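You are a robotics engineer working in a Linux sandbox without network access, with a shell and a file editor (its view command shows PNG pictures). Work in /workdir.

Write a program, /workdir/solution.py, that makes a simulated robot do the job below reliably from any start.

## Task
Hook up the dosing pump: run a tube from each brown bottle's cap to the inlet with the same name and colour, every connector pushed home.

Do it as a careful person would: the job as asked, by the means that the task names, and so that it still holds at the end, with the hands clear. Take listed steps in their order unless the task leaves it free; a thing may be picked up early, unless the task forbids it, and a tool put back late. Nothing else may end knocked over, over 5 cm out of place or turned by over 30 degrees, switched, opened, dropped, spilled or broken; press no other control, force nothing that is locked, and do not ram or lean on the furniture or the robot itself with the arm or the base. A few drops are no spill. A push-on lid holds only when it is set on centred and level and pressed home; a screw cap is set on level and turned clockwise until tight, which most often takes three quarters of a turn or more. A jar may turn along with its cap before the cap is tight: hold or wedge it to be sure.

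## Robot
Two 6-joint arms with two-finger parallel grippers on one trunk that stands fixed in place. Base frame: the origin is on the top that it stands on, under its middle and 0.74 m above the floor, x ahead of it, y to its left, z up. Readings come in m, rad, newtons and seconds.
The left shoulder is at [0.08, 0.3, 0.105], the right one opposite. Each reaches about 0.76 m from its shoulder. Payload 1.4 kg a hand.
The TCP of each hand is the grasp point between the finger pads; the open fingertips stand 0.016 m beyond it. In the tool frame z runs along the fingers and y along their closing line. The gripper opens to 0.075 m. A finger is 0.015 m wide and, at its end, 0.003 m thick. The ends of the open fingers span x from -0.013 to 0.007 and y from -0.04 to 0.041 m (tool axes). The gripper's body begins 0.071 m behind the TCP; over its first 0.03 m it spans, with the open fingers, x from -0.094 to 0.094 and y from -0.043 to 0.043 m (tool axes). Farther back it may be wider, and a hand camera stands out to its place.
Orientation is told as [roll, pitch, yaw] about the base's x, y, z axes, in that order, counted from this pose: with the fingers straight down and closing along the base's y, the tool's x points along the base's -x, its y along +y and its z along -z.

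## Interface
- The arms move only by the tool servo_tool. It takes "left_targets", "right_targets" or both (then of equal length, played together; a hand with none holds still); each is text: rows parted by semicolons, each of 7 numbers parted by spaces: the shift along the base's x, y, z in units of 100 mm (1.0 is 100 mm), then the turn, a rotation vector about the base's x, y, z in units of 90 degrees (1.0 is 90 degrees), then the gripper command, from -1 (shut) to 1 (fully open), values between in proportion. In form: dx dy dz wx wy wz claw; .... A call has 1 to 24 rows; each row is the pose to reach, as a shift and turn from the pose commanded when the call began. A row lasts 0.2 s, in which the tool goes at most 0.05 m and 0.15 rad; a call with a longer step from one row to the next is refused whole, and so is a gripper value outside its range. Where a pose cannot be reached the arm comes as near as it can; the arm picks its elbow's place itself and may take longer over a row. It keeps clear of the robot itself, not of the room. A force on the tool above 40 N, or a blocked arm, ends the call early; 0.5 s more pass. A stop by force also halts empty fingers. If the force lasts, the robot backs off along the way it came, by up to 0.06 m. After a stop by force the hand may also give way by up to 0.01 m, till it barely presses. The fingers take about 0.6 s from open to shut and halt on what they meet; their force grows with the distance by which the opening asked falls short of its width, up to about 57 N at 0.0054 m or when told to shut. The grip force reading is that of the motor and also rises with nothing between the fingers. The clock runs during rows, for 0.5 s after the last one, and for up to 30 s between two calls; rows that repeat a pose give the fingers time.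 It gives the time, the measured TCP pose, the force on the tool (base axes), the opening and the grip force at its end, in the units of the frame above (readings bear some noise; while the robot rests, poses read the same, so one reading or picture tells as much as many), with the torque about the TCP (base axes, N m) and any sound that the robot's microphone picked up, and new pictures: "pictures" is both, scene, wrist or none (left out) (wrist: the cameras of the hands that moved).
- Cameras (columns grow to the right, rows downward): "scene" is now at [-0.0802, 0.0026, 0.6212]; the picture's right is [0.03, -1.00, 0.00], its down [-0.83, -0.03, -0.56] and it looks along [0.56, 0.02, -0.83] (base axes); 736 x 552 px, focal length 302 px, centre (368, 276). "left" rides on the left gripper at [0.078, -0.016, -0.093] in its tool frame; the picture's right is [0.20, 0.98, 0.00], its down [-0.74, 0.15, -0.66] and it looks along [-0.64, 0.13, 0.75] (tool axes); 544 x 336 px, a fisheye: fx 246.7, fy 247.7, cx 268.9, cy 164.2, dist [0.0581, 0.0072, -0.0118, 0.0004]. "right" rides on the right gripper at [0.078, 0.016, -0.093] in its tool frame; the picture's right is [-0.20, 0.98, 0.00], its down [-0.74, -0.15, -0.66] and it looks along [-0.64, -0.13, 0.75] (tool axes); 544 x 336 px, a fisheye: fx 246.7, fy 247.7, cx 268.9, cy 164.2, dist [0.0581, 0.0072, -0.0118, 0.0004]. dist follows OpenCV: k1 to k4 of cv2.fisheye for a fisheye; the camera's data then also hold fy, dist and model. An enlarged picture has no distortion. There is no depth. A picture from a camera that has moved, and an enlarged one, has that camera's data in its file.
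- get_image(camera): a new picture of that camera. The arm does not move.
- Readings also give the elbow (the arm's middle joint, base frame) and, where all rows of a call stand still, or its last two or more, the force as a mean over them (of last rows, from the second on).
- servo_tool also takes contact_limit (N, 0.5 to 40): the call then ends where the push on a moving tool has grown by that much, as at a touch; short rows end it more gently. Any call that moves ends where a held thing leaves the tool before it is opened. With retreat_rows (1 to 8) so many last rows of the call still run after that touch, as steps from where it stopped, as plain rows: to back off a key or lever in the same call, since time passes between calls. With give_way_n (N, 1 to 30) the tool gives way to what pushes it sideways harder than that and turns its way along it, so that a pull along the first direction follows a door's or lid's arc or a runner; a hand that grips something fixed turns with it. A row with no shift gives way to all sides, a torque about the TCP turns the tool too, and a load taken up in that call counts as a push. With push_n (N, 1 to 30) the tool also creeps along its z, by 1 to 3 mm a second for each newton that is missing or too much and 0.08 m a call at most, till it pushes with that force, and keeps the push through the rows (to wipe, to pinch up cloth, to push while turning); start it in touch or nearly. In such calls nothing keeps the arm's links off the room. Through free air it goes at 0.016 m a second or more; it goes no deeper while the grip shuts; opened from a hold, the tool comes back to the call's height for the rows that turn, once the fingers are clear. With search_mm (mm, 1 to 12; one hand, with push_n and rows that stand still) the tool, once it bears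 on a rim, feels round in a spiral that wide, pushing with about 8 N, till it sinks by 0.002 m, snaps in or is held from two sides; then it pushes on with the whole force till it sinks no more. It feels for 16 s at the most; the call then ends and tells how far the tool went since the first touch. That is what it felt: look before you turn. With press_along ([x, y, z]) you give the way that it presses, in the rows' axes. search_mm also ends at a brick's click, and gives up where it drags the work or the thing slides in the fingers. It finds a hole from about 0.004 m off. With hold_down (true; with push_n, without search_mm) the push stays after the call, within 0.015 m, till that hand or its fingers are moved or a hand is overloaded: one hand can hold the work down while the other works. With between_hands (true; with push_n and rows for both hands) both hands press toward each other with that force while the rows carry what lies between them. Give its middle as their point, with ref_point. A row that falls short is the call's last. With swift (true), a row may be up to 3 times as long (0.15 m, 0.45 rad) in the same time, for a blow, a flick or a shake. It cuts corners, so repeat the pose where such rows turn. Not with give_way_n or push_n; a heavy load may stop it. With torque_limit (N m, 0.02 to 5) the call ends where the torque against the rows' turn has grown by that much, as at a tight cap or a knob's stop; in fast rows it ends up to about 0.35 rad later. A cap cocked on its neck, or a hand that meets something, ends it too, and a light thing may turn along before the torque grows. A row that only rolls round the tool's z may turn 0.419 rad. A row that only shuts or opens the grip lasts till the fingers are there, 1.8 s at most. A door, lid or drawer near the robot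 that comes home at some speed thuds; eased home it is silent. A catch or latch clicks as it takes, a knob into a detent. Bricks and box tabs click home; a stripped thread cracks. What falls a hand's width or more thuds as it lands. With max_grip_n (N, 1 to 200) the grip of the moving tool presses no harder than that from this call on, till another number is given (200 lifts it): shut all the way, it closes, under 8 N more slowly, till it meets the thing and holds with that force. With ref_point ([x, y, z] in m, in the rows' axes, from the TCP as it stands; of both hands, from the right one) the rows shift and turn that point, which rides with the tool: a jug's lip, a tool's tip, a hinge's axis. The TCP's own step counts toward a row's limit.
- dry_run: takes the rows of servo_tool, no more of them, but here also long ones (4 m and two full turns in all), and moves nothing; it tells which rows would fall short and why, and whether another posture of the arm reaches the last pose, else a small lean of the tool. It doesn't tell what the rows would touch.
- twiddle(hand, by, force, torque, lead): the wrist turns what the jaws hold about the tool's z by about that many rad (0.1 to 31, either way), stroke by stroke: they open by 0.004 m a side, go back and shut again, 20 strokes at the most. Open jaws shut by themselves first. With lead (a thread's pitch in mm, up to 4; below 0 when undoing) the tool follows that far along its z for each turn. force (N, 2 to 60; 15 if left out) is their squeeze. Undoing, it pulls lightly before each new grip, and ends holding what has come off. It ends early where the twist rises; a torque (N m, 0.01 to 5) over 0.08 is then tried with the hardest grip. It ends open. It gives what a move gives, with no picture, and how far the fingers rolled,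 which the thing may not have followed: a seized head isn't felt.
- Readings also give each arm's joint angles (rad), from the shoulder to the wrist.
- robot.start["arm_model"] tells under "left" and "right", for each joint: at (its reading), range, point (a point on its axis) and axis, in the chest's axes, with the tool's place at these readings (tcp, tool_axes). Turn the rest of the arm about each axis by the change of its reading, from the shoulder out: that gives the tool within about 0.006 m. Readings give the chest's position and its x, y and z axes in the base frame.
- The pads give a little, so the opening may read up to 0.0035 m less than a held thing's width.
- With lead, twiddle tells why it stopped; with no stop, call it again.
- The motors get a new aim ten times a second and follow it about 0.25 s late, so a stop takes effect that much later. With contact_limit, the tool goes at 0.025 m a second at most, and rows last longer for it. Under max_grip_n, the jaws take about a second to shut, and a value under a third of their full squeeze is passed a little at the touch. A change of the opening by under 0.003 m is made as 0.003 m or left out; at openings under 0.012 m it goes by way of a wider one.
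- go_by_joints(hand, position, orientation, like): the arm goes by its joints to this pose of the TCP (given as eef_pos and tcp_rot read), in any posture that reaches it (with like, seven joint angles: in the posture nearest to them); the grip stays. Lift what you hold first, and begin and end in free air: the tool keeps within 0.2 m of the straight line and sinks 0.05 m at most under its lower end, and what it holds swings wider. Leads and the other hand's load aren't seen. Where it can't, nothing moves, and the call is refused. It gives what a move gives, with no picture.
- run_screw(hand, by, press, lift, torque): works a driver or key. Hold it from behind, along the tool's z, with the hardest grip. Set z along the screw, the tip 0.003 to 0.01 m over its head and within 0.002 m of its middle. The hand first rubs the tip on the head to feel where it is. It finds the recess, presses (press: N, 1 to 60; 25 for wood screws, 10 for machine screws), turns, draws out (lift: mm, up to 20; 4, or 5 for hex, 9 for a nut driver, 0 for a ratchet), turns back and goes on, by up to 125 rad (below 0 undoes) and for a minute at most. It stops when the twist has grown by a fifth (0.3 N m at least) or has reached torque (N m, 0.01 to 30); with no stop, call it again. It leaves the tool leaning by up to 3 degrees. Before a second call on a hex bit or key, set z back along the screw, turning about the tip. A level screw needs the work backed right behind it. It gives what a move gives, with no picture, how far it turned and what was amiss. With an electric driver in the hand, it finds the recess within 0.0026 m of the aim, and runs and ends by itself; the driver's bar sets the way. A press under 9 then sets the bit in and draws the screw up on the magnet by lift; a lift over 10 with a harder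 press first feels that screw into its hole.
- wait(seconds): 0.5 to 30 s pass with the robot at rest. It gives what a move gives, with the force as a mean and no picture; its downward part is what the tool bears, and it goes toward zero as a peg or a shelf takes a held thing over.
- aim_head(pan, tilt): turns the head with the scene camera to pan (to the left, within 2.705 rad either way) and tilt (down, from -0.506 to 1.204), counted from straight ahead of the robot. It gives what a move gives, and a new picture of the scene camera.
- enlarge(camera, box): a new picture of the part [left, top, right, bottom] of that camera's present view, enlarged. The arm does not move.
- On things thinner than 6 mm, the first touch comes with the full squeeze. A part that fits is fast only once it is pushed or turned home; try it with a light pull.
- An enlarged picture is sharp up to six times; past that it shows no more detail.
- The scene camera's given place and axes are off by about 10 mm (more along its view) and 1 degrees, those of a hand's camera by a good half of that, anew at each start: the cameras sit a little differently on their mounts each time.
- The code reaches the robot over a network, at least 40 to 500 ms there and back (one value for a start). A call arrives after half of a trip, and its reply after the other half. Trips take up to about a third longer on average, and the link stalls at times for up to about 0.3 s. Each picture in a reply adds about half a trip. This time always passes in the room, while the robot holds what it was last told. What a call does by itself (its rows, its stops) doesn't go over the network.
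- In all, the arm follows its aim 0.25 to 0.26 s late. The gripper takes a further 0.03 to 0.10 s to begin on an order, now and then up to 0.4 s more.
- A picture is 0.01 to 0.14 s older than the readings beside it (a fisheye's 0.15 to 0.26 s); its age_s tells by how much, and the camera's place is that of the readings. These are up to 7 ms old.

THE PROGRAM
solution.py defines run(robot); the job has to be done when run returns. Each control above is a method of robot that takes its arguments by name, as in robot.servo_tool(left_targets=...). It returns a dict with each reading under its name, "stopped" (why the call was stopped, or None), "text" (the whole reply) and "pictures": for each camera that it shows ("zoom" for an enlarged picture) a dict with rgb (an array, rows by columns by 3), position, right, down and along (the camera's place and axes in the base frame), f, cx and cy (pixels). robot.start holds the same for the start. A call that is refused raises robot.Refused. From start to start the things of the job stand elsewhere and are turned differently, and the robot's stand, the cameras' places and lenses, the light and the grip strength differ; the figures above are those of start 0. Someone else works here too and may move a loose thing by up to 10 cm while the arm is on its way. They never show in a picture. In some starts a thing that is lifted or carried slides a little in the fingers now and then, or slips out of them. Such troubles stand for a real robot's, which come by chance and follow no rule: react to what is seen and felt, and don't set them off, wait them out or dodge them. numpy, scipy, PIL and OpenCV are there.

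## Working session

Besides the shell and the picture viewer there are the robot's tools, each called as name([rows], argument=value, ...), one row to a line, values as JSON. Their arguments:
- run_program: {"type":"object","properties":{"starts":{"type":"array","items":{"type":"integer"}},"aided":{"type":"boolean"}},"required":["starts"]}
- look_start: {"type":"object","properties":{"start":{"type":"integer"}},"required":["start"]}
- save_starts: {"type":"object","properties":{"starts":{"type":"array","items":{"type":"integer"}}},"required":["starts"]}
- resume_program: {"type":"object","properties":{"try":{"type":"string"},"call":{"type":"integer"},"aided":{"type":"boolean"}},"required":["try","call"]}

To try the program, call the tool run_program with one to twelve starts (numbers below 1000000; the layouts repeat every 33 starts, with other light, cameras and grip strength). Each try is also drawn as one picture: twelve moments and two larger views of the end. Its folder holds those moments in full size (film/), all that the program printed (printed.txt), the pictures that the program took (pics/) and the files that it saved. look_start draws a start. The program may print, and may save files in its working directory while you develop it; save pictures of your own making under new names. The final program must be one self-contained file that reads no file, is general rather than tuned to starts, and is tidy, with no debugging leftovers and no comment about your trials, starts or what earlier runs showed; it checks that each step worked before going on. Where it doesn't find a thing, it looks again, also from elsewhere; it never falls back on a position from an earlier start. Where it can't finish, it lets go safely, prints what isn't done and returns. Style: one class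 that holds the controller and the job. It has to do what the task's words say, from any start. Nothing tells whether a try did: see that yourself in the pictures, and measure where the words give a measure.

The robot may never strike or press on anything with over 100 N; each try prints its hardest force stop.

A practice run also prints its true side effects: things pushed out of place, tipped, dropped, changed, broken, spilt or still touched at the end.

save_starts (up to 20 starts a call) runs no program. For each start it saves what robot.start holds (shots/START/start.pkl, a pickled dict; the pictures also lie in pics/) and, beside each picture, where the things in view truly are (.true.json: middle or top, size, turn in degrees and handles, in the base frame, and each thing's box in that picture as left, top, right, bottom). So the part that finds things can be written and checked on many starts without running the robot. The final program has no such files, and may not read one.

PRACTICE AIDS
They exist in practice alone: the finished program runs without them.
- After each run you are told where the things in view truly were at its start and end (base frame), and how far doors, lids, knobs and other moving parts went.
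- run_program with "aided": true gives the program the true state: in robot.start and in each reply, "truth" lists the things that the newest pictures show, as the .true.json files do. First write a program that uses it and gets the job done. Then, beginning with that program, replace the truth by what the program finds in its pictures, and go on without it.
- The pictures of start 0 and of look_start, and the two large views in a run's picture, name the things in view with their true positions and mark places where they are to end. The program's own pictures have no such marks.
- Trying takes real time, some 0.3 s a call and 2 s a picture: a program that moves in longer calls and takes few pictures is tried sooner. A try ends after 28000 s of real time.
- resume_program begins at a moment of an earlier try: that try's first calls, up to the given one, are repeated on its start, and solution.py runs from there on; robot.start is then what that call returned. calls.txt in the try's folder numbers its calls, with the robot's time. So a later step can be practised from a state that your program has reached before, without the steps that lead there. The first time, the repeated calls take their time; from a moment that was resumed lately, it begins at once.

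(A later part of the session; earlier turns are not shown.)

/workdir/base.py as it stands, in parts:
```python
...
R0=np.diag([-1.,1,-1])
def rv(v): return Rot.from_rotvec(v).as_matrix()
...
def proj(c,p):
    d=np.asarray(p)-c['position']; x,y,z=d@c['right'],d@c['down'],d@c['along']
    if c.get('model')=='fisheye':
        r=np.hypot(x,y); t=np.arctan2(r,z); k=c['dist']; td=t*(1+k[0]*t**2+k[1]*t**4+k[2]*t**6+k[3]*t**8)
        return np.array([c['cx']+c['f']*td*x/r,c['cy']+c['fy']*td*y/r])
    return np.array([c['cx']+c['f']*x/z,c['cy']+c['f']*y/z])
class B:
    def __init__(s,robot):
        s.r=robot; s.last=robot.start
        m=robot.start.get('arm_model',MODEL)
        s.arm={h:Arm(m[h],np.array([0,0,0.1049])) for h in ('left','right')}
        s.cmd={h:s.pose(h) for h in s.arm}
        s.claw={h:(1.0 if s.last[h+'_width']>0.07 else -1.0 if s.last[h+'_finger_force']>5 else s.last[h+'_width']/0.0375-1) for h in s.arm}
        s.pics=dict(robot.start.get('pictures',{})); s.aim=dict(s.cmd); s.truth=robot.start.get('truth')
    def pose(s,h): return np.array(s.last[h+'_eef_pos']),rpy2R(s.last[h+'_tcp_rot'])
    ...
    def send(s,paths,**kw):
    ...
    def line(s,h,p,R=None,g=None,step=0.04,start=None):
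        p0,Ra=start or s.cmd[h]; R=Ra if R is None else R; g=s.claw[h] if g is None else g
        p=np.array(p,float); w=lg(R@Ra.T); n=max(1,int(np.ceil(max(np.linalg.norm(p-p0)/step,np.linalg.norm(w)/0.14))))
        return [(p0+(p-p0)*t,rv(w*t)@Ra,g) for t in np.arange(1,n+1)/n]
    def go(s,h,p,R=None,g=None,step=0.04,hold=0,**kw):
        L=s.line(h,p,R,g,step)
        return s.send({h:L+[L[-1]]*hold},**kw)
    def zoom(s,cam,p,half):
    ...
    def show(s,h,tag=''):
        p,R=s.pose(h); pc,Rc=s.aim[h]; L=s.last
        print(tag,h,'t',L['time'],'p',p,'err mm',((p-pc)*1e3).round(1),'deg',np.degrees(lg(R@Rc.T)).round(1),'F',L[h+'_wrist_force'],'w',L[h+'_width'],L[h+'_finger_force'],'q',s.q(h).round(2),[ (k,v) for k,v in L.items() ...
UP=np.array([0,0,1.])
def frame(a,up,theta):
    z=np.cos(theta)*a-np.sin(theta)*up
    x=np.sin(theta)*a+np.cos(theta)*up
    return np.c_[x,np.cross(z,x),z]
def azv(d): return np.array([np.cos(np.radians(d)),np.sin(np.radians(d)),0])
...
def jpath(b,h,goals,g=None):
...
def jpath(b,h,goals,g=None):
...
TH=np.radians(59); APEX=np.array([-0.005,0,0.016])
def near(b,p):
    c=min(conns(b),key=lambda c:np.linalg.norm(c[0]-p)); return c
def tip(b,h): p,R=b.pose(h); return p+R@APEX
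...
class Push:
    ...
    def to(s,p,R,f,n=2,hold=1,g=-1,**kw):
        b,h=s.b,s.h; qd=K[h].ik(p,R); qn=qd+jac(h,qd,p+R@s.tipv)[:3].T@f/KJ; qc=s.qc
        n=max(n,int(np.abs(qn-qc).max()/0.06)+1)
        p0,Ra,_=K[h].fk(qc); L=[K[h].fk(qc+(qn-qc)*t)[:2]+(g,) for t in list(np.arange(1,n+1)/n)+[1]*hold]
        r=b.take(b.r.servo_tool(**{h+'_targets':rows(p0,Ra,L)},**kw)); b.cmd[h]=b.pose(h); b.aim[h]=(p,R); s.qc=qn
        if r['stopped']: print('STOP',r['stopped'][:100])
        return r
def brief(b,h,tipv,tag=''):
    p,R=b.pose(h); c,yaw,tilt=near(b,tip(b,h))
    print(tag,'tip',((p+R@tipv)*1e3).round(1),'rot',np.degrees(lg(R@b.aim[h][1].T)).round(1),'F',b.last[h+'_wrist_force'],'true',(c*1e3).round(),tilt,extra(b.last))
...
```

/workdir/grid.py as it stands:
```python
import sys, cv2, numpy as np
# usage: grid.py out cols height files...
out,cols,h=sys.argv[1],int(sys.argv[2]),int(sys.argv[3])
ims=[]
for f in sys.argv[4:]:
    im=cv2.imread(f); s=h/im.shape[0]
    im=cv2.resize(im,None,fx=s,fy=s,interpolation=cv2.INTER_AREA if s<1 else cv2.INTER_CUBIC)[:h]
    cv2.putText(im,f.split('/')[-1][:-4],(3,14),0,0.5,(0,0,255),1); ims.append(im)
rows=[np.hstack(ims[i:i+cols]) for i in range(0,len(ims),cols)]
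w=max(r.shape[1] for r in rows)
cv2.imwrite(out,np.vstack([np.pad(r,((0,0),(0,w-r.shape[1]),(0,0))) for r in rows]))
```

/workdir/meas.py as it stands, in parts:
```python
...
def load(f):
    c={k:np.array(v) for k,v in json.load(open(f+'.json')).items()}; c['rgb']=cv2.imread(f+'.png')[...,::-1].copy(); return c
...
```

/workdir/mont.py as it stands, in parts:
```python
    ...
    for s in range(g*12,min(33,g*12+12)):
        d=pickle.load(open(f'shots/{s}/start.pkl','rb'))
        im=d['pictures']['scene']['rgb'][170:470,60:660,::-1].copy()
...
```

```bash
cd /workdir; cat ortho.py | head -30; cat > p5.py <<'EOF'
exec(open('base.py').read())
import pickle
ims=[]
for s in range(33):
    st=pickle.load(open(f'shots/{s}/start.pkl','rb')); c=st['pictures']['scene']
    xs,ys=np.meshgrid(np.arange(0.6,0.15,-0.003),np.arange(0.55,-0.55,-0.003),indexing='ij')
    d=np.stack([xs,ys,0*xs],-1)-c['position']; z=d@c['along']
    im=cv2.remap(c['rgb'],(c['cx']+c['f']*(d@c['right'])/z).astype('f4'),(c['cy']+c['f']*(d@c['down'])/z).astype('f4'),1)[...,::-1].copy()
    for x in (0.45,0.5): cv2.line(im,(170,int((0.6-x)/0.003)),(196,int((0.6-x)/0.003)),(0,0,255),1)
    cv2.putText(im,str(s),(3,14),0,0.5,(0,0,255),2); ims.append(im)
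ims+=[ims[0]*0]*2
cv2.imwrite('v/a.png',np.vstack([np.hstack(ims[i:i+5]) for i in range(0,35,5)]))
EOF
python3 p5.py
```

```text
import json,cv2,numpy as np,re,glob
from base import *
P='runs/006_start0/pics'
L=[l for l in open('runs/006_start0/printed.txt') if l.startswith(' left')]
qs=[np.array(re.search(r'q \[(.*?)\]',l).group(1).split(),float) for l in L]
A=Arm(MODEL['left'],np.array([0,0,0.1049]))
fs=sorted(glob.glob(P+'/*zoom.png'))
out=[]
for i,f in enumerate(fs[:4]):
    c=json.load(open(f[:-3]+'json')); im=cv2.imread(f)
    p,R,_,_=A.fk(qs[i//2])
    ax=0 if i<2 else 1
    s=0.00035 if i%2==0 else 0.00015
    N=700
    u,v=np.meshgrid((np.arange(N)-N/2)*s,(np.arange(N)-N*0.85)*s)
    X=p+u[...,None]*R[:,ax]+v[...,None]*R[:,2]
    d=X-c['position']; z=d@c['along']
    o=cv2.remap(im,(c['cx']+c['f']*(d@c['right'])/z).astype('f4'),(c['cy']+c['f']*(d@c['down'])/z).astype('f4'),cv2.INTER_LINEAR)
    o=(255*(o/255.)**0.6).astype('u1')
    st=0.02 if i%2==0 else 0.01
    for k in range(-12,13):
        x=int(N/2+k*st/s); y=int(N*0.85+k*st/s)
        cv2.line(o,(x,0),(x,N),(0,255,0) if k else (255,0,0),1); cv2.line(o,(0,y),(N,y),(0,255,0) if k else (255,0,0),1)
    out.append(o)
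cv2.imwrite('v/a.png',np.vstack([np.hstack(out[:2]),np.hstack(out[2:])]))
```

View /workdir/v/a.png

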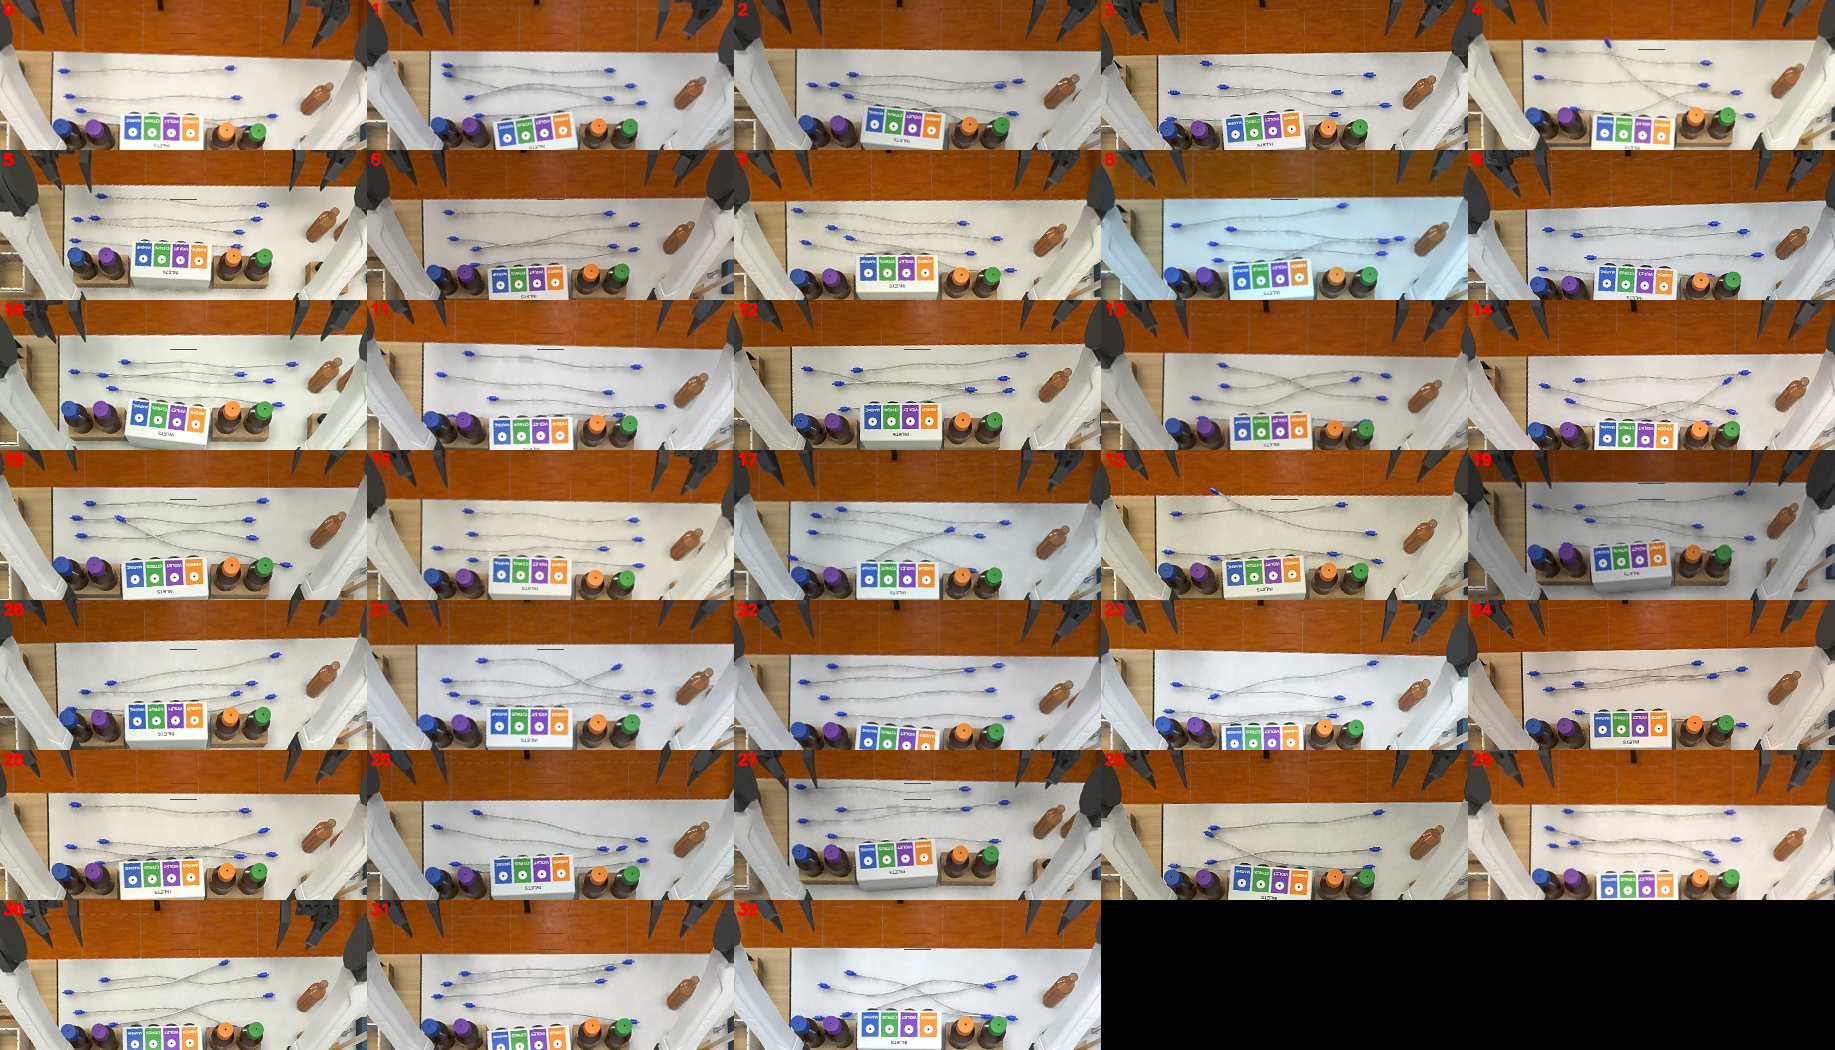

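```bash
cd /workdir; cat > e9.py <<'EOF'
def run(robot):
    b=B(robot)
    a=np.array([np.sin(TH),0,np.cos(TH)]); tipv=np.array([-0.0019,0,0.0109])+a*0.021
    b.send({h:jpath(b,h,[([0.42,y,0.08],R0)]) for h,y in (('left',0.19),('right',-0.15))},pictures='both')
    for h in ('right','left'):
        z=lambda: b.zoom(h,b.pose(h)[0]+b.pose(h)[1]@[0.0,0,0.012],55)
        y=b.pose(h)[0][1]
        b.go(h,[0.43,y,0.05],R0)
        b.go(h,[0.43,y,0.0],R0,step=0.01,contact_limit=4,pictures='both'); brief(b,h,tipv,'touch'); z()
        z0=b.pose(h)[0][2]
        b.send({h:b.line(h,[0.43,y,z0+0.02],R0)+b.line(h,[0.49,y,z0+0.02],R0,start=(np.array([0.43,y,z0+0.02]),R0))})
        b.go(h,[0.49,y,z0-0.014],R0,step=0.01,max_grip_n=12,hold=2,pictures='both'); brief(b,h,tipv,'out'); b.show(h); z()
        for i in range(5):
            p=b.pose(h)[0]
            r=b.go(h,[p[0]-0.012,y,z0-0.014],R0,step=0.006,pictures='scene'); brief(b,h,tipv,'pull'); z()
            if b.last[h+'_wrist_force'][0]>4: break
        b.go(h,b.pose(h)[0],hold=2,max_grip_n=200); b.show(h)
        b.go(h,[0.48,y,z0-0.014],R0)
        b.go(h,[0.48,y,0.08],R0,pictures='both'); brief(b,h,tipv,'done'); z()
        b.go(h,[0.42,y,0.08],R0)
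EOF
cat base.py e9.py > solution.py
```

```text
(no output)
```

resume_program(try="runs/013_start0", call=10, aided=true)

```text
start 0: the program ran to its end; ended at 50 s after 35 calls; force stops 0; side effects: feed tube a is still touched; feed tube b is still touched; picture: runs/021_start0/film.png
truly, at the start (base frame, m): feed tube middle [0.398, 0.099, 0.003]; tube connector middle [0.41, -0.148, 0.006], turned 3.0 degrees; tube connector middle [0.387, 0.345, 0.006], turned -177.0 degrees; feed tube middle [0.255, -0.028, 0.004]; tube connector middle [0.269, -0.275, 0.006], turned 2.0 degrees; tube connector middle [0.227, 0.217, 0.006], turned -170.0 degrees; feed tube middle [0.317, 0.08, 0.003]; tube connector middle [0.321, -0.167, 0.006], turned 1.0 degrees; tube connector middle [0.312, 0.327, 0.006], turned -179.0 degrees; feed tube middle [0.251, 0.049, 0.003]; tube connector middle [0.232, -0.197, 0.006], turned -5.0 degrees; tube connector middle [0.271, 0.295, 0.006], turned 176.0 degrees; catch bottle middle [0.3, -0.383, 0.046], turned 90.0 degrees; catch bottle middle [0.3, -0.467, 0.046], turned 90.0 degrees; marine feed bottle middle [0.175, 0.295, 0.055], turned 90.0 degrees; black divider middle [0.395, 0.525, 0.03], turned 90.0 degrees
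truly, at the end (base frame, m): feed tube middle [0.495, 0.029, 0.071]; tube connector middle [0.418, -0.152, 0.057], turned -80.0 degrees; tube connector middle [0.404, 0.207, 0.079], turned -80.0 degrees; feed tube middle [0.255, -0.028, 0.004]; tube connector middle [0.269, -0.275, 0.006], turned 2.0 degrees; feed tube middle [0.317, 0.08, 0.003]; tube connector middle [0.321, -0.167, 0.006], turned 1.0 degrees; tube connector middle [0.312, 0.327, 0.006], turned -179.0 degrees; feed tube middle [0.251, 0.049, 0.003]; tube connector middle [0.232, -0.197, 0.006], turned -5.0 degrees; tube connector middle [0.271, 0.295, 0.006], turned 176.0 degrees; violet feed bottle middle [0.175, 0.215, 0.055], turned 90.0 degrees; amber feed bottle middle [0.175, -0.115, 0.055], turned 90.0 degrees; citrus feed bottle middle [0.175, -0.195, 0.055], turned 90.0 degrees; marine feed bottle middle [0.175, 0.295, 0.055], turned 90.0 degrees; catch bottle middle [0.3, -0.383, 0.046], turned 90.0 degrees
STOPPED stopped in row 5 (right hand): the force on the tool changed by as much as was asked; the 
touch tip [ 413.9 -150.1    2.8] rot [-0.   0.  -0.3] F [-1.3, -0.5, -0.3] true [ 428. -150.   10.] 62 ["stopped in row 5 (right hand): the force on the tool changed by as much as was asked; the commanded pose now lies on the row's line, as far along as the tool got"]
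out tip [ 469.8 -150.3  -18.4] rot [-0.2  1.1 -0.3] F [1.6, -0.3, -0.3] true [ 483. -150.  -12.] 63 []
 right t 24.4 p [ 0.4863 -0.1503  0.003 ] err mm [-3.7  0.5 -7.5] deg [-0.2  1.1 -0.3] F [1.6, -0.3, -0.3] w 0.0108 14.7 q [0.31 1.03 0.78 1.35 1.57 0.31] []
pull tip [ 457.3 -152.6  -14.2] rot [-0.   0.4  0.2] F [2.6, 0.7, 0.4] true [ 471. -154.   -8.] 62 []
pull tip [ 452.1 -152.2  -11.7] rot [ 0.3 -1.2  0.3] F [3.1, 0.7, -0.1] true [ 466. -154.   -5.] 60 []
pull tip [ 450.4 -151.5  -10.8] rot [ 0.3 -2.3  0.3] F [4.5, -0.1, -0.4] true [ 466. -154.   -4.] 59 []
 right t 30.4 p [ 0.4655 -0.1513  0.0114] err mm [-0.1  0.2 -0.1] deg [-0.   0.1 -0.3] F [4.7, 0.2, -0.8] w 0.0104 56.8 q [0.32 0.82 1.11 1.17 1.58 0.32] []
done tip [ 459.3 -149.8   38.8] rot [-0.2  0.6 -0.2] F [-1.5, -1.4, -1.1] true [ 473. -150.   45.] 62 ['right hand out of reach, approached as far as the arm can: row 2 (row 2: joint 4 at its end (1 is at the shoulder); short by 0.021 m and 0.0 rad)']
STOPPED stopped in row 5 (left hand): the force on the tool changed by as much as was asked; the c
touch tip [413.5 194.6   1.5] rot [ 0.3 -0.1 -0.2] F [-0.1, 0.9, -0.5] true [429. 199.  10.] 60 ["stopped in row 5 (left hand): the force on the tool changed by as much as was asked; the commanded pose now lies on the row's line, as far along as the tool got"]
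out tip [475.9 194.9  -7.6] rot [-0.3  0.3  0.1] F [1.7, 0.6, 0.7] true [489. 198.   1.] 61 []
 left t 40.5 p [0.4921 0.195  0.014 ] err mm [ 2.1 -0.1  4.8] deg [-0.3  0.3  0.1] F [1.7, 0.6, 0.7] w 0.011 14.3 q [0.22 0.96 0.86 1.32 1.57 0.22] []
pull tip [461.2 197.1 -22.6] rot [ 0.3  1.7 -0.1] F [3.2, -0.6, 0.6] true [476. 202. -15.] 62 []
pull tip [451.8 195.9 -12.7] rot [ 0.1 -0.5 -0.3] F [3.4, -0.4, -0.4] true [466. 201.  -5.] 60 []
pull tip [450.6 195.  -12. ] rot [-0.3 -2.3  0.1] F [4.3, 0.0, 0.4] true [466. 201.  -4.] 58 []
 left t 46.5 p [0.4657 0.1951 0.0101] err mm [-0.1  0.  -0.2] deg [-0.   0.1  0. ] F [3.9, -0.7, 1.0] w 0.0104 56.8 q [0.23 0.77 1.21 1.12 1.57 0.23] []
done tip [486.3 188.8  46. ] rot [-1.2 -4.7 -0. ] F [-3.9, 0.7, -2.4] true [497. 193.  50.] 56 []
```

```bash
cd /workdir; P=runs/021_start0/pics; python3 grid.py v/a.png 4 400 $(ls $P/*_zoom.png | head -6) $(ls $P/*_right.png | sed -n '3,4p') $(ls $P/*_scene.png | sed -n '2p;4p;7p')
```

```text
(no output)
```

View /workdir/v/a.png

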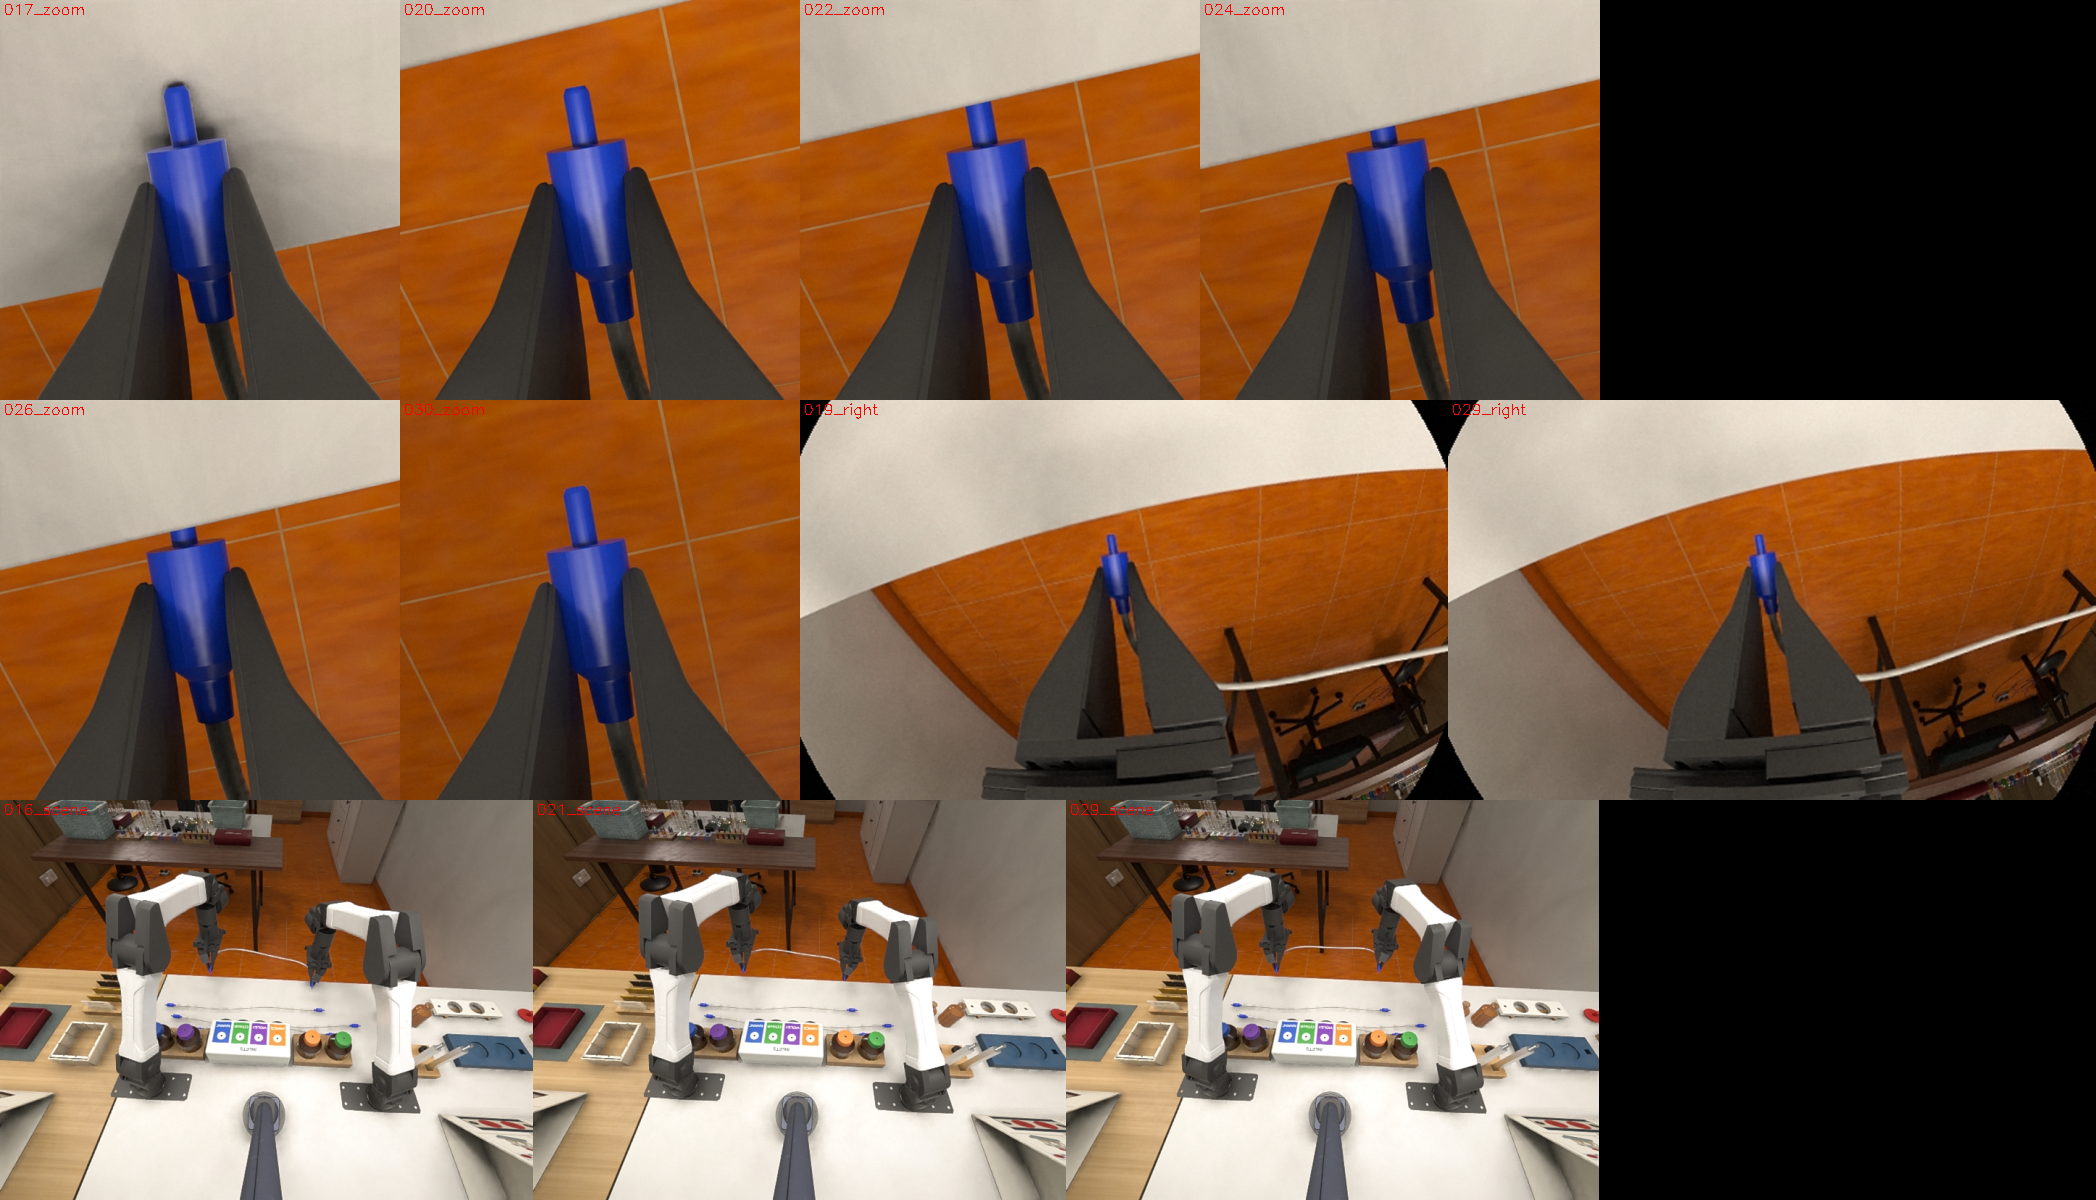

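```bash
cd /workdir; sed -n 11,22p runs/021_start0/calls.txt; cat > e9.py <<'EOF'
def run(robot):
    b=B(robot); h='right'
    a=np.array([np.sin(TH),0,np.cos(TH)]); tipv=np.array([-0.0019,0,0.0109])+a*0.021
    z=lambda: b.zoom(h,b.pose(h)[0]+b.pose(h)[1]@[0.0,0,0.012],55)
    p,R=b.pose(h)
    b.go(h,p,max_grip_n=4,hold=4,pictures='scene'); b.show(h)
    P=Push(b,h,tipv); p=np.array([0.465,p[1],p[2]])
    for F in (0,2,4,6,8,10,12):
        P.to(p,R0,np.array([-F,0,0]),pictures='scene',hold=2); brief(b,h,tipv,'pull %d'%F); print(b.last[h+'_width'],b.last[h+'_finger_force']); z()
        p[0]=min(p[0],b.pose(h)[0][0]+0.002)
    P.to(p,R0,np.array([-4,0,0]),pictures='scene',hold=3,max_grip_n=200); brief(b,h,tipv,'grip')
    P.to(p+[0.02,0,0],R0,np.zeros(3),pictures='scene'); brief(b,h,tipv,'off')
    b.go(h,[0.48,p[1],0.06],rv([0,-0.2,0])@R0,pictures='both'); brief(b,h,tipv,'done'); z()
EOF
cat base.py e9.py > solution.py
```

```text
11 17.5 s servo_tool
12 18.7 s servo_tool
13 21.0 s servo_tool
14 21.2 s enlarge
15 22.5 s servo_tool
16 24.4 s servo_tool
17 24.6 s enlarge
18 25.9 s servo_tool
19 26.1 s enlarge
20 27.4 s servo_tool
21 27.6 s enlarge
22 28.9 s servo_tool
```

resume_program(try="runs/021_start0", call=16, aided=true)

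```text
start 0: the program ran to its end; ended at 44 s after 19 calls; force stops 0; side effects: feed tube a is still touched; feed tube b is still touched; feed tube is still touched; picture: runs/022_start0/film.png
truly, at the start (base frame, m): feed tube middle [0.398, 0.099, 0.003]; tube connector middle [0.41, -0.148, 0.006], turned 3.0 degrees; tube connector middle [0.387, 0.345, 0.006], turned -177.0 degrees; feed tube middle [0.255, -0.028, 0.004]; tube connector middle [0.269, -0.275, 0.006], turned 2.0 degrees; tube connector middle [0.227, 0.217, 0.006], turned -170.0 degrees; feed tube middle [0.317, 0.08, 0.003]; tube connector middle [0.321, -0.167, 0.006], turned 1.0 degrees; tube connector middle [0.312, 0.327, 0.006], turned -179.0 degrees; feed tube middle [0.251, 0.049, 0.003]; tube connector middle [0.232, -0.197, 0.006], turned -5.0 degrees; tube connector middle [0.271, 0.295, 0.006], turned 176.0 degrees; catch bottle middle [0.3, -0.383, 0.046], turned 90.0 degrees; catch bottle middle [0.3, -0.467, 0.046], turned 90.0 degrees; marine feed bottle middle [0.175, 0.295, 0.055], turned 90.0 degrees; black divider middle [0.395, 0.525, 0.03], turned 90.0 degrees
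truly, at the end (base frame, m): feed tube middle [0.532, 0.029, 0.07]; tube connector middle [0.486, -0.153, 0.033], turned -71.0 degrees; tube connector middle [0.421, 0.201, 0.073], turned -78.0 degrees; feed tube middle [0.255, -0.028, 0.004]; tube connector middle [0.269, -0.275, 0.006], turned 2.0 degrees; tube connector middle [0.227, 0.217, 0.006], turned -170.0 degrees; feed tube middle [0.317, 0.08, 0.003]; tube connector middle [0.321, -0.167, 0.006], turned 1.0 degrees; tube connector middle [0.312, 0.327, 0.006], turned -179.0 degrees; feed tube middle [0.251, 0.049, 0.003]; tube connector middle [0.232, -0.197, 0.006], turned -5.0 degrees; tube connector middle [0.271, 0.295, 0.006], turned 176.0 degrees; violet feed bottle middle [0.175, 0.215, 0.055], turned 90.0 degrees; marine feed bottle middle [0.175, 0.295, 0.055], turned 90.0 degrees; dosing pump middle [0.184, 0.049, 0.039], turned 90.0 degrees; catch bottle middle [0.3, -0.383, 0.046], turned 90.0 degrees
 right t 26.1 p [ 0.486  -0.1501  0.003 ] err mm [-0.1  0.   0. ] deg [-0.   0.   0.2] F [0.4, 0.7, -0.2] w 0.0112 7.4 q [0.31 1.03 0.78 1.35 1.57 0.31] []
pull 0 tip [ 452.  -153.3  -23.7] rot [ 0.2 -0.3  0.2] F [2.2, 0.3, -0.1] true [ 466. -156.  -17.] 61 []
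0.0112 7.4
pull 2 tip [ 450.  -153.4  -23.2] rot [0.1 0.1 0.1] F [3.3, 1.0, -1.1] true [ 466. -155.  -17.] 61 []
0.0112 7.4
pull 4 tip [ 448.2 -153.6  -21.6] rot [0.1 0.4 0.2] F [3.9, 0.1, 0.4] true [ 466. -156.  -16.] 57 []
0.0112 6.6
pull 6 tip [ 438.2 -154.9  -17.6] rot [-0.2  2.5  0.3] F [6.9, 0.6, -0.8] true [ 460. -157.  -17.] 42 []
0.0112 7.1
pull 8 tip [ 437.4 -154.4  -17.5] rot [0.1 1.7 0.4] F [9.6, -0.3, -0.9] true [ 460. -157.  -17.] 41 []
0.0112 7.2
pull 10 tip [ 436.6 -154.2  -17.5] rot [0.3 1.4 0.5] F [11.5, 0.0, -0.8] true [ 460. -157.  -16.] 40 []
0.0112 6.7
pull 12 tip [ 436.  -154.1  -17.5] rot [0.3 1.3 0.6] F [14.9, -0.5, 0.1] true [ 460. -157.  -16.] 40 []
0.0112 7.2
grip tip [ 438.7 -155.1  -18.1] rot [-0.   0.3  0.4] F [6.1, -0.5, 0.2] true [ 460. -157.  -16.] 40 []
off tip [ 460.6 -150.6  -14.5] rot [ 0.3 -0.9  0.1] F [-2.8, 0.0, -0.6] true [ 479. -151.  -12.] 39 []
done tip [ 469.4 -151.8   28.4] rot [0.1 0.9 0.5] F [1.1, -0.1, 0.5] true [ 486. -153.   33.] 30 []
```

```bash
cd /workdir; P=runs/022_start0/pics; python3 grid.py v/a.png 3 400 $(ls $P/*_zoom.png | tail -8 | sed -n '3p;4p;7p;8p') $(ls $P/*_right.png | tail -1)
```

```text
(no output)
```

View /workdir/v/a.png

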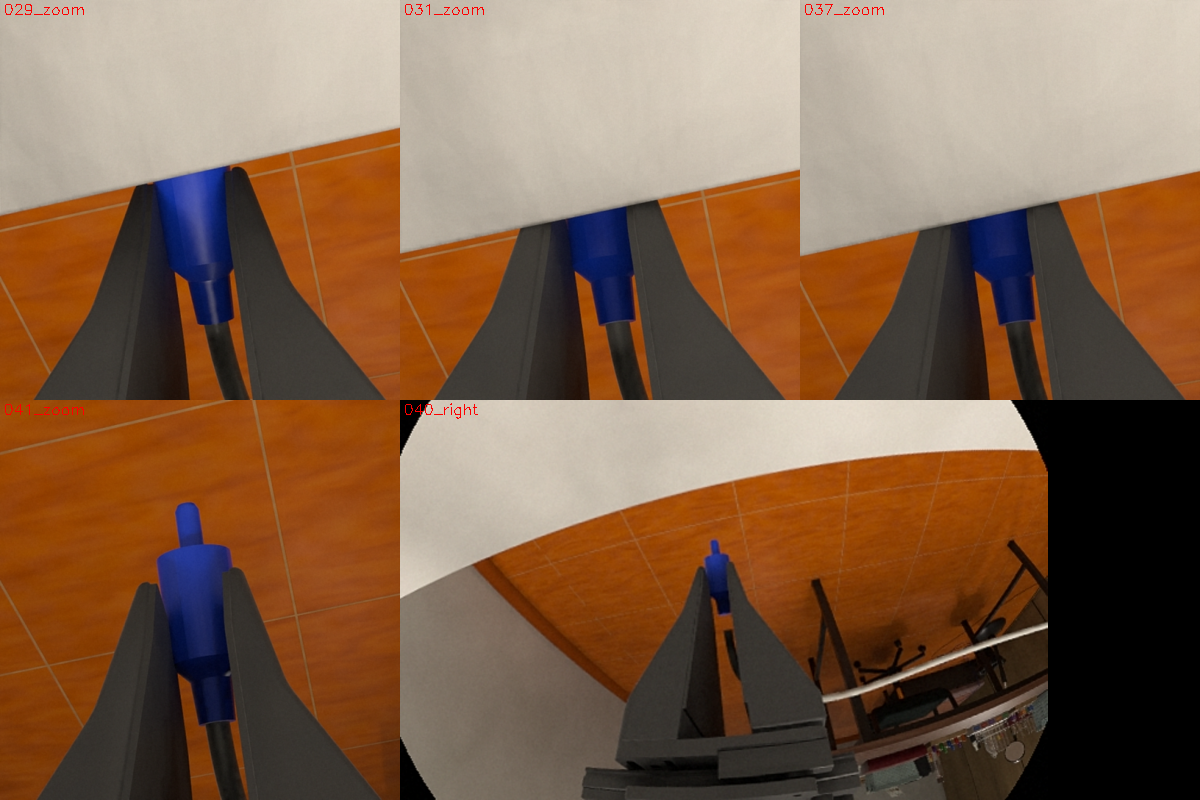

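```bash
cd /workdir; cat > e9.py <<'EOF'
def run(robot):
    b=B(robot); h='right'
    a=np.array([np.sin(TH),0,np.cos(TH)]); tipv=np.array([-0.0019,0,0.0109])+a*0.021
    z=lambda: b.zoom(h,b.pose(h)[0]+b.pose(h)[1]@[0.0,0,0.012],55)
    p,R=b.pose(h)
    b.go(h,p,max_grip_n=4,hold=2); 
    for zz,psi in ((0.019,0),(0.012,0),(0.012,0.15),(0.019,0.15)):
        R=rv([0,psi,0])@R0
        p=np.array([0.472,-0.15,zz]); b.go(h,p,R); b.go(h,p,R)
        P=Push(b,h,tipv); p[0]=0.462
        for F in (2,5,7,9):
            P.to(p,R,np.array([-F,0,0]),pictures='scene',hold=2); brief(b,h,tipv,'%s %s pull %d'%(zz,psi,F))
            p[0]=min(p[0],b.pose(h)[0][0]+0.002)
        z()
        P.to(p+[0.02,0,0],R,np.zeros(3)); b.go(h,[0.475,-0.15,0.035],R0); b.go(h,[0.475,-0.15,0.035],R0,pictures='scene'); brief(b,h,tipv,'off'); z()
EOF
cat base.py e9.py > solution.py
```

```text
(no output)
```

resume_program(try="runs/021_start0", call=16, aided=true)

```text
start 0: the program crashed; ended at 57 s after 30 calls; force stops 0; side effects: feed tube b is still touched; picture: runs/023_start0/film.png
truly, at the start (base frame, m): feed tube middle [0.398, 0.099, 0.003]; tube connector middle [0.41, -0.148, 0.006], turned 3.0 degrees; tube connector middle [0.387, 0.345, 0.006], turned -177.0 degrees; feed tube middle [0.255, -0.028, 0.004]; tube connector middle [0.269, -0.275, 0.006], turned 2.0 degrees; tube connector middle [0.227, 0.217, 0.006], turned -170.0 degrees; feed tube middle [0.317, 0.08, 0.003]; tube connector middle [0.321, -0.167, 0.006], turned 1.0 degrees; tube connector middle [0.312, 0.327, 0.006], turned -179.0 degrees; feed tube middle [0.251, 0.049, 0.003]; tube connector middle [0.232, -0.197, 0.006], turned -5.0 degrees; tube connector middle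 [0.271, 0.295, 0.006], turned 176.0 degrees; catch bottle middle [0.3, -0.383, 0.046], turned 90.0 degrees; catch bottle middle [0.3, -0.467, 0.046], turned 90.0 degrees; marine feed bottle middle [0.175, 0.295, 0.055], turned 90.0 degrees; black divider middle [0.395, 0.525, 0.03], turned 90.0 degrees
truly, at the end (base frame, m): feed tube middle [0.492, 0.204, -0.113]; tube connector middle [0.421, 0.201, 0.073], turned -78.0 degrees; feed tube middle [0.255, -0.028, 0.004]; tube connector middle [0.269, -0.275, 0.006], turned 2.0 degrees; feed tube middle [0.317, 0.08, 0.003]; tube connector middle [0.321, -0.167, 0.006], turned 1.0 degrees; tube connector middle [0.312, 0.327, 0.006], turned -179.0 degrees; feed tube middle [0.251, 0.049, 0.003]; tube connector middle [0.232, -0.197, 0.006], turned -5.0 degrees; tube connector middle [0.271, 0.295, 0.006], turned 176.0 degrees; violet feed bottle middle [0.175, 0.215, 0.055], turned 90.0 degrees; marine feed bottle middle [0.175, 0.295, 0.055], turned 90.0 degrees; catch bottle middle [0.3, -0.383, 0.046], turned 90.0 degrees; amber feed bottle middle [0.175, -0.115, 0.055], turned 90.0 degrees; dosing pump middle [0.184, 0.049, 0.039], turned 90.0 degrees; citrus feed bottle middle [0.175, -0.195, 0.055], turned 90.0 degrees
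pose is now the measured one']
0.019 0 pull 9 tip [ 328.4 -163.9   15.3] rot [-3.2 15.6  1.2] F [2.2, -0.1, 0.0] true [ 321. -167.    6.] 90 []
off tip [ 460.1 -151.8   12.5] rot [-0.3  0.  -0.1] F [-3.7, -1.4, -1.1] true [ 321. -167.    6.] 90 []
0.012 0 pull 2 tip [ 449.3 -150.2  -10.3] rot [ 0.2 -0.3  0.2] F [0.9, 0.8, 0.5] true [ 321. -167.    6.] 90 []
0.012 0 pull 5 tip [ 439.2 -149.9   -6.7] rot [0.5 1.9 0.3] F [2.3, -0.7, -1.7] true [ 321. -167.    6.] 90 []
0.012 0 pull 7 tip [ 438.4 -149.6   -6.8] rot [0.6 1.8 0.3] F [6.9, -0.4, -0.7] true [ 321. -167.    6.] 90 []
0.012 0 pull 9 tip [ 437.7 -149.2   -6.4] rot [0.6 1.7 0.1] F [9.7, -0.9, -1.0] true [ 321. -167.    6.] 90 []
off tip [ 458.2 -150.8   13.1] rot [ 0.1  0.2 -0.1] F [-1.2, -0.7, 0.6] true [ 321. -167.    6.] 90 []
0.012 0.15 pull 2 tip [ 439.  -152.2  -11.5] rot [-0.5  1.1  0.1] F [0.9, 0.7, -0.4] true [ 321. -167.    6.] 90 ['right hand out of reach, approached as far as the arm can: row 2 (row 2: joint 4 at its end (1 is at the shoulder); short by 0.008 m and 0.035 rad)']
0.012 0.15 pull 5 tip [ 438.4 -151.4  -11.3] rot [-0.   0.2  0.1] F [7.4, 1.0, 1.3] true [ 321. -167.    6.] 90 ['right hand out of reach, approached as far as the arm can: row 2 (row 2: joint 4 at its end (1 is at the shoulder); short by 0.01 m and 0.052 rad)']
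0.012 0.15 pull 7 tip [ 437.4 -150.8  -11.7] rot [ 0.3 -0.5  0.2] F [4.3, 0.1, -0.2] true [ 321. -167.    6.] 90 ['right hand out of reach, approached as far as the arm can: row 2 (row 2: joint 4 at its end (1 is at the shoulder); short by 0.007 m and 0.035 rad)']
0.012 0.15 pull 9 tip [ 437.2 -150.6  -11.6] rot [ 0.5 -1.1  0.1] F [7.2, 1.5, 1.5] true [ 321. -167.    6.] 90 ['right hand out of reach, approached as far as the arm can: row 2 (row 2: joint 4 at its end (1 is at the shoulder); short by 0.006 m and 0.035 rad)']
Traceback (most recent call last):
  File "solution.py", line 292, in run
    P.to(p+[0.02,0,0],R,np.zeros(3)); b.go(h,[0.475,-0.15,0.035],R0); b.go(h,[0.475,-0.15,0.035],R0,pictures='scene'); brief(b,h,tipv,'off'); z()
    ~~~~^^^^^^^^^^^^^^^^^^^^^^^^^^^^
  File "solution.py", line 252, in to
    n=max(n,int(np.abs(qn-qc).max()/0.06)+1)
            ~~~^^^^^^^^^^^^^^^^^^^^^^^^^^
ValueError: cannot convert float NaN to integer
```

```bash
cd /workdir; cat > e9.py <<'EOF'
def run(robot):
    b=B(robot); h='left'
    a=np.array([np.sin(TH),0,np.cos(TH)]); tipv=np.array([-0.0019,0,0.0109])+a*0.021
    z=lambda: b.zoom(h,b.pose(h)[0]+b.pose(h)[1]@[0.0,0,0.012],55)
    u=azv(100); R=frame(-UP,u,np.radians(44)); T=np.array([0.385,0.17,0])
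    b.send({'left':jpath(b,h,[(T+UP*0.06-R@tipv,R)]),'right':jpath(b,'right',[([0.40,-0.10,0.09],frame(-UP,azv(-100),np.radians(20)))])},pictures='both')
    brief(b,h,tipv,'over')
    b.go(h,T+UP*0.025-R@tipv,R,max_grip_n=2,hold=3,pictures='scene'); b.show(h); brief(b,h,tipv,'low')
    c=near(b,tip(b,h))[0]
    P=Push(b,h,tipv); p=b.pose(h)[0]-UP*(c[2]-0.0175)
    for F in (0,1.5,3):
        P.to(p,R,-UP*F,pictures='scene'); brief(b,h,tipv,'F%s'%F)
    z()
    for i in range(1,9):
        P.to(p+u*0.003*i,R,-UP*3,pictures='scene'); brief(b,h,tipv,'drag %d'%(3*i)); 
        if i%2==0: z()
        if i>2 and near(b,tip(b,h))[2]>22: break
    P.to(p+u*0.003*i+UP*0.03,R,-UP*0,pictures='scene',max_grip_n=200,hold=3); brief(b,h,tipv,'up'); z()
EOF
cat base.py e9.py > solution.py
```

```text
(no output)
```

resume_program(try="runs/013_start0", call=10, aided=true)

```text
start 0: the program ran to its end; ended at 36 s after 20 calls; force stops 0; side effects: feed tube a is still touched; feed tube b is still touched; picture: runs/024_start0/film.png
truly, at the start (base frame, m): feed tube middle [0.398, 0.099, 0.003]; tube connector middle [0.41, -0.148, 0.006], turned 3.0 degrees; tube connector middle [0.387, 0.345, 0.006], turned -177.0 degrees; feed tube middle [0.255, -0.028, 0.004]; tube connector middle [0.269, -0.275, 0.006], turned 2.0 degrees; tube connector middle [0.227, 0.217, 0.006], turned -170.0 degrees; feed tube middle [0.317, 0.08, 0.003]; tube connector middle [0.321, -0.167, 0.006], turned 1.0 degrees; tube connector middle [0.312, 0.327, 0.006], turned -179.0 degrees; feed tube middle [0.251, 0.049, 0.003]; tube connector middle [0.232, -0.197, 0.006], turned -5.0 degrees; tube connector middle [0.271, 0.295, 0.006], turned 176.0 degrees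; catch bottle middle [0.3, -0.383, 0.046], turned 90.0 degrees; catch bottle middle [0.3, -0.467, 0.046], turned 90.0 degrees; marine feed bottle middle [0.175, 0.295, 0.055], turned 90.0 degrees; black divider middle [0.395, 0.525, 0.03], turned 90.0 degrees
truly, at the end (base frame, m): feed tube middle [0.463, 0.065, 0.105]; tube connector middle [0.397, -0.097, 0.079], turned 7.0 degrees; tube connector middle [0.374, 0.186, 0.038], turned -148.0 degrees; feed tube middle [0.255, -0.028, 0.004]; tube connector middle [0.269, -0.275, 0.006], turned 2.0 degrees; tube connector middle [0.227, 0.217, 0.006], turned -170.0 degrees; feed tube middle [0.317, 0.08, 0.003]; tube connector middle [0.321, -0.167, 0.006], turned 1.0 degrees; tube connector middle [0.312, 0.327, 0.006], turned -179.0 degrees; feed tube middle [0.251, 0.049, 0.003]; tube connector middle [0.232, -0.197, 0.006], turned -5.0 degrees; tube connector middle [0.271, 0.295, 0.006], turned 176.0 degrees; violet feed bottle middle [0.175, 0.215, 0.055], turned 90.0 degrees; marine feed bottle middle [0.175, 0.295, 0.055], turned 90.0 degrees; amber feed bottle middle [0.175, -0.115, 0.055], turned 90.0 degrees; dosing pump middle [0.184, 0.049, 0.039], turned 90.0 degrees
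over tip [387.6 174.6  63.3] rot [ 0.3 -0.2  0.8] F [-0.3, -0.6, 0.2] true [387. 173.  72.] 17 []
 left t 18.1 p [0.3873 0.1726 0.0585] err mm [ 2.9 -0.9  6.7] deg [-0.4 -1.   0.2] F [-0.4, -0.2, 0.2] w 0.0112 6.5 q [ 0.14  0.13  2.04  0.66  0.85 -1.14] []
low tip [388.4 169.   31.7] rot [-0.4 -1.   0.2] F [-0.4, -0.2, 0.2] true [388. 168.  41.] 16 []
F0 tip [385.9 168.8   8.1] rot [-0.2  0.3  0.1] F [-0.3, -0.4, 1.0] true [386. 168.  18.] 16 []
F1.5 tip [386.  168.9   7.7] rot [-0.2  0.3  0.1] F [0.0, 0.0, 4.2] true [386. 168.  18.] 17 []
F3 tip [385.6 167.8   7. ] rot [-0.3  0.3  0.1] F [-0.1, -0.4, 4.6] true [386. 168.  17.] 18 []
drag 3 tip [385.9 168.3   7. ] rot [-0.3  0.2  0.1] F [0.3, -0.5, 4.7] true [385. 168.  17.] 19 []
drag 6 tip [386.2 169.9   7.1] rot [-0.3 -0.2 -0.3] F [0.8, -0.3, 4.1] true [385. 168.  17.] 19 []
drag 9 tip [386.1 170.7   6.9] rot [-0.5 -0.4 -0.7] F [0.4, -0.7, 3.9] true [385. 168.  17.] 19 []
drag 12 tip [385.2 173.    7. ] rot [-0.5 -0.2 -0.8] F [0.8, -0.3, 3.7] true [384. 170.  17.] 19 []
drag 15 tip [384.5 174.9   6.6] rot [-0.7 -0.2 -0.7] F [1.1, -0.6, 3.7] true [384. 172.  17.] 18 []
drag 18 tip [383.8 177.8   6.6] rot [-0.8 -0.1 -0.9] F [0.3, -0.2, 3.8] true [383. 175.  17.] 18 []
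drag 21 tip [383.2 181.    6.5] rot [-0.9 -0.1 -0.8] F [1.1, -0.6, 2.9] true [382. 178.  17.] 18 []
drag 24 tip [382.9 183.2   6.4] rot [-1.1 -0.1 -0.9] F [1.2, -1.7, 3.6] true [382. 180.  17.] 18 []
up tip [374.6 188.5  28. ] rot [-0.8  1.4 -0.4] F [0.7, -0.9, -1.3] true [374. 186.  38.] 19 []
```

```bash
cd /workdir; cat > e9.py <<'EOF'
def run(robot):
    b=B(robot)
    a=np.array([np.sin(TH),0,np.cos(TH)]); tipv=np.array([-0.0019,0,0.0109])+a*0.021
    for h,y,o,yo in (('left',0.255,'right',-0.02),('right',-0.155,'left',0.12)):
        z=lambda: b.zoom(h,b.pose(h)[0]+b.pose(h)[1]@[0.0,0,0.012],55)
        b.send({h:jpath(b,h,[([0.35,y,0.07],R0)]),o:jpath(b,o,[([0.37,yo,0.08],R0)])},pictures='both')
        b.go(h,[0.285,y,0.05],R0); b.go(h,[0.275,y,0.0],R0,step=0.01,contact_limit=4,pictures='both'); brief(b,h,tipv,'touch'); z()
        z0=b.pose(h)[0][2]+0.014
        b.go(h,[0.27,y,z0],R0); b.go(h,[0.255,y,z0],R0)
        b.go(h,[0.215,y,z0],R0,step=0.01,contact_limit=3,pictures='both'); brief(b,h,tipv,'wall'); z()
        p=b.pose(h)[0]
        b.go(h,p,max_grip_n=3,hold=2); b.show(h)
        P=Push(b,h,tipv); fv=np.array([0.007,0,0.016])
        for F,psi in ((3,0),(5,0),(7,0),(7,0.1),(7,0.2),(7,0.3)):
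            R=rv([0,psi,0])@R0; pn,Rn=b.pose(h); t=pn+Rn@fv; t[1:]=(p+R0@fv)[1:]
            P.to(t-R@fv,R,np.array([-F,0,0]),pictures='scene',hold=2); brief(b,h,tipv,'%s pull %d'%(psi,F))
        z()
        P.to(t-R@fv,R,np.array([-2,0,0]),hold=3,max_grip_n=200)
        P.to(p+[0.03,0,0.01],R0,np.zeros(3),pictures='both'); brief(b,h,tipv,'off'); z()
        b.go(h,[0.34,y,0.06],R0)
EOF
cat base.py e9.py > solution.py
```

```text
(no output)
```

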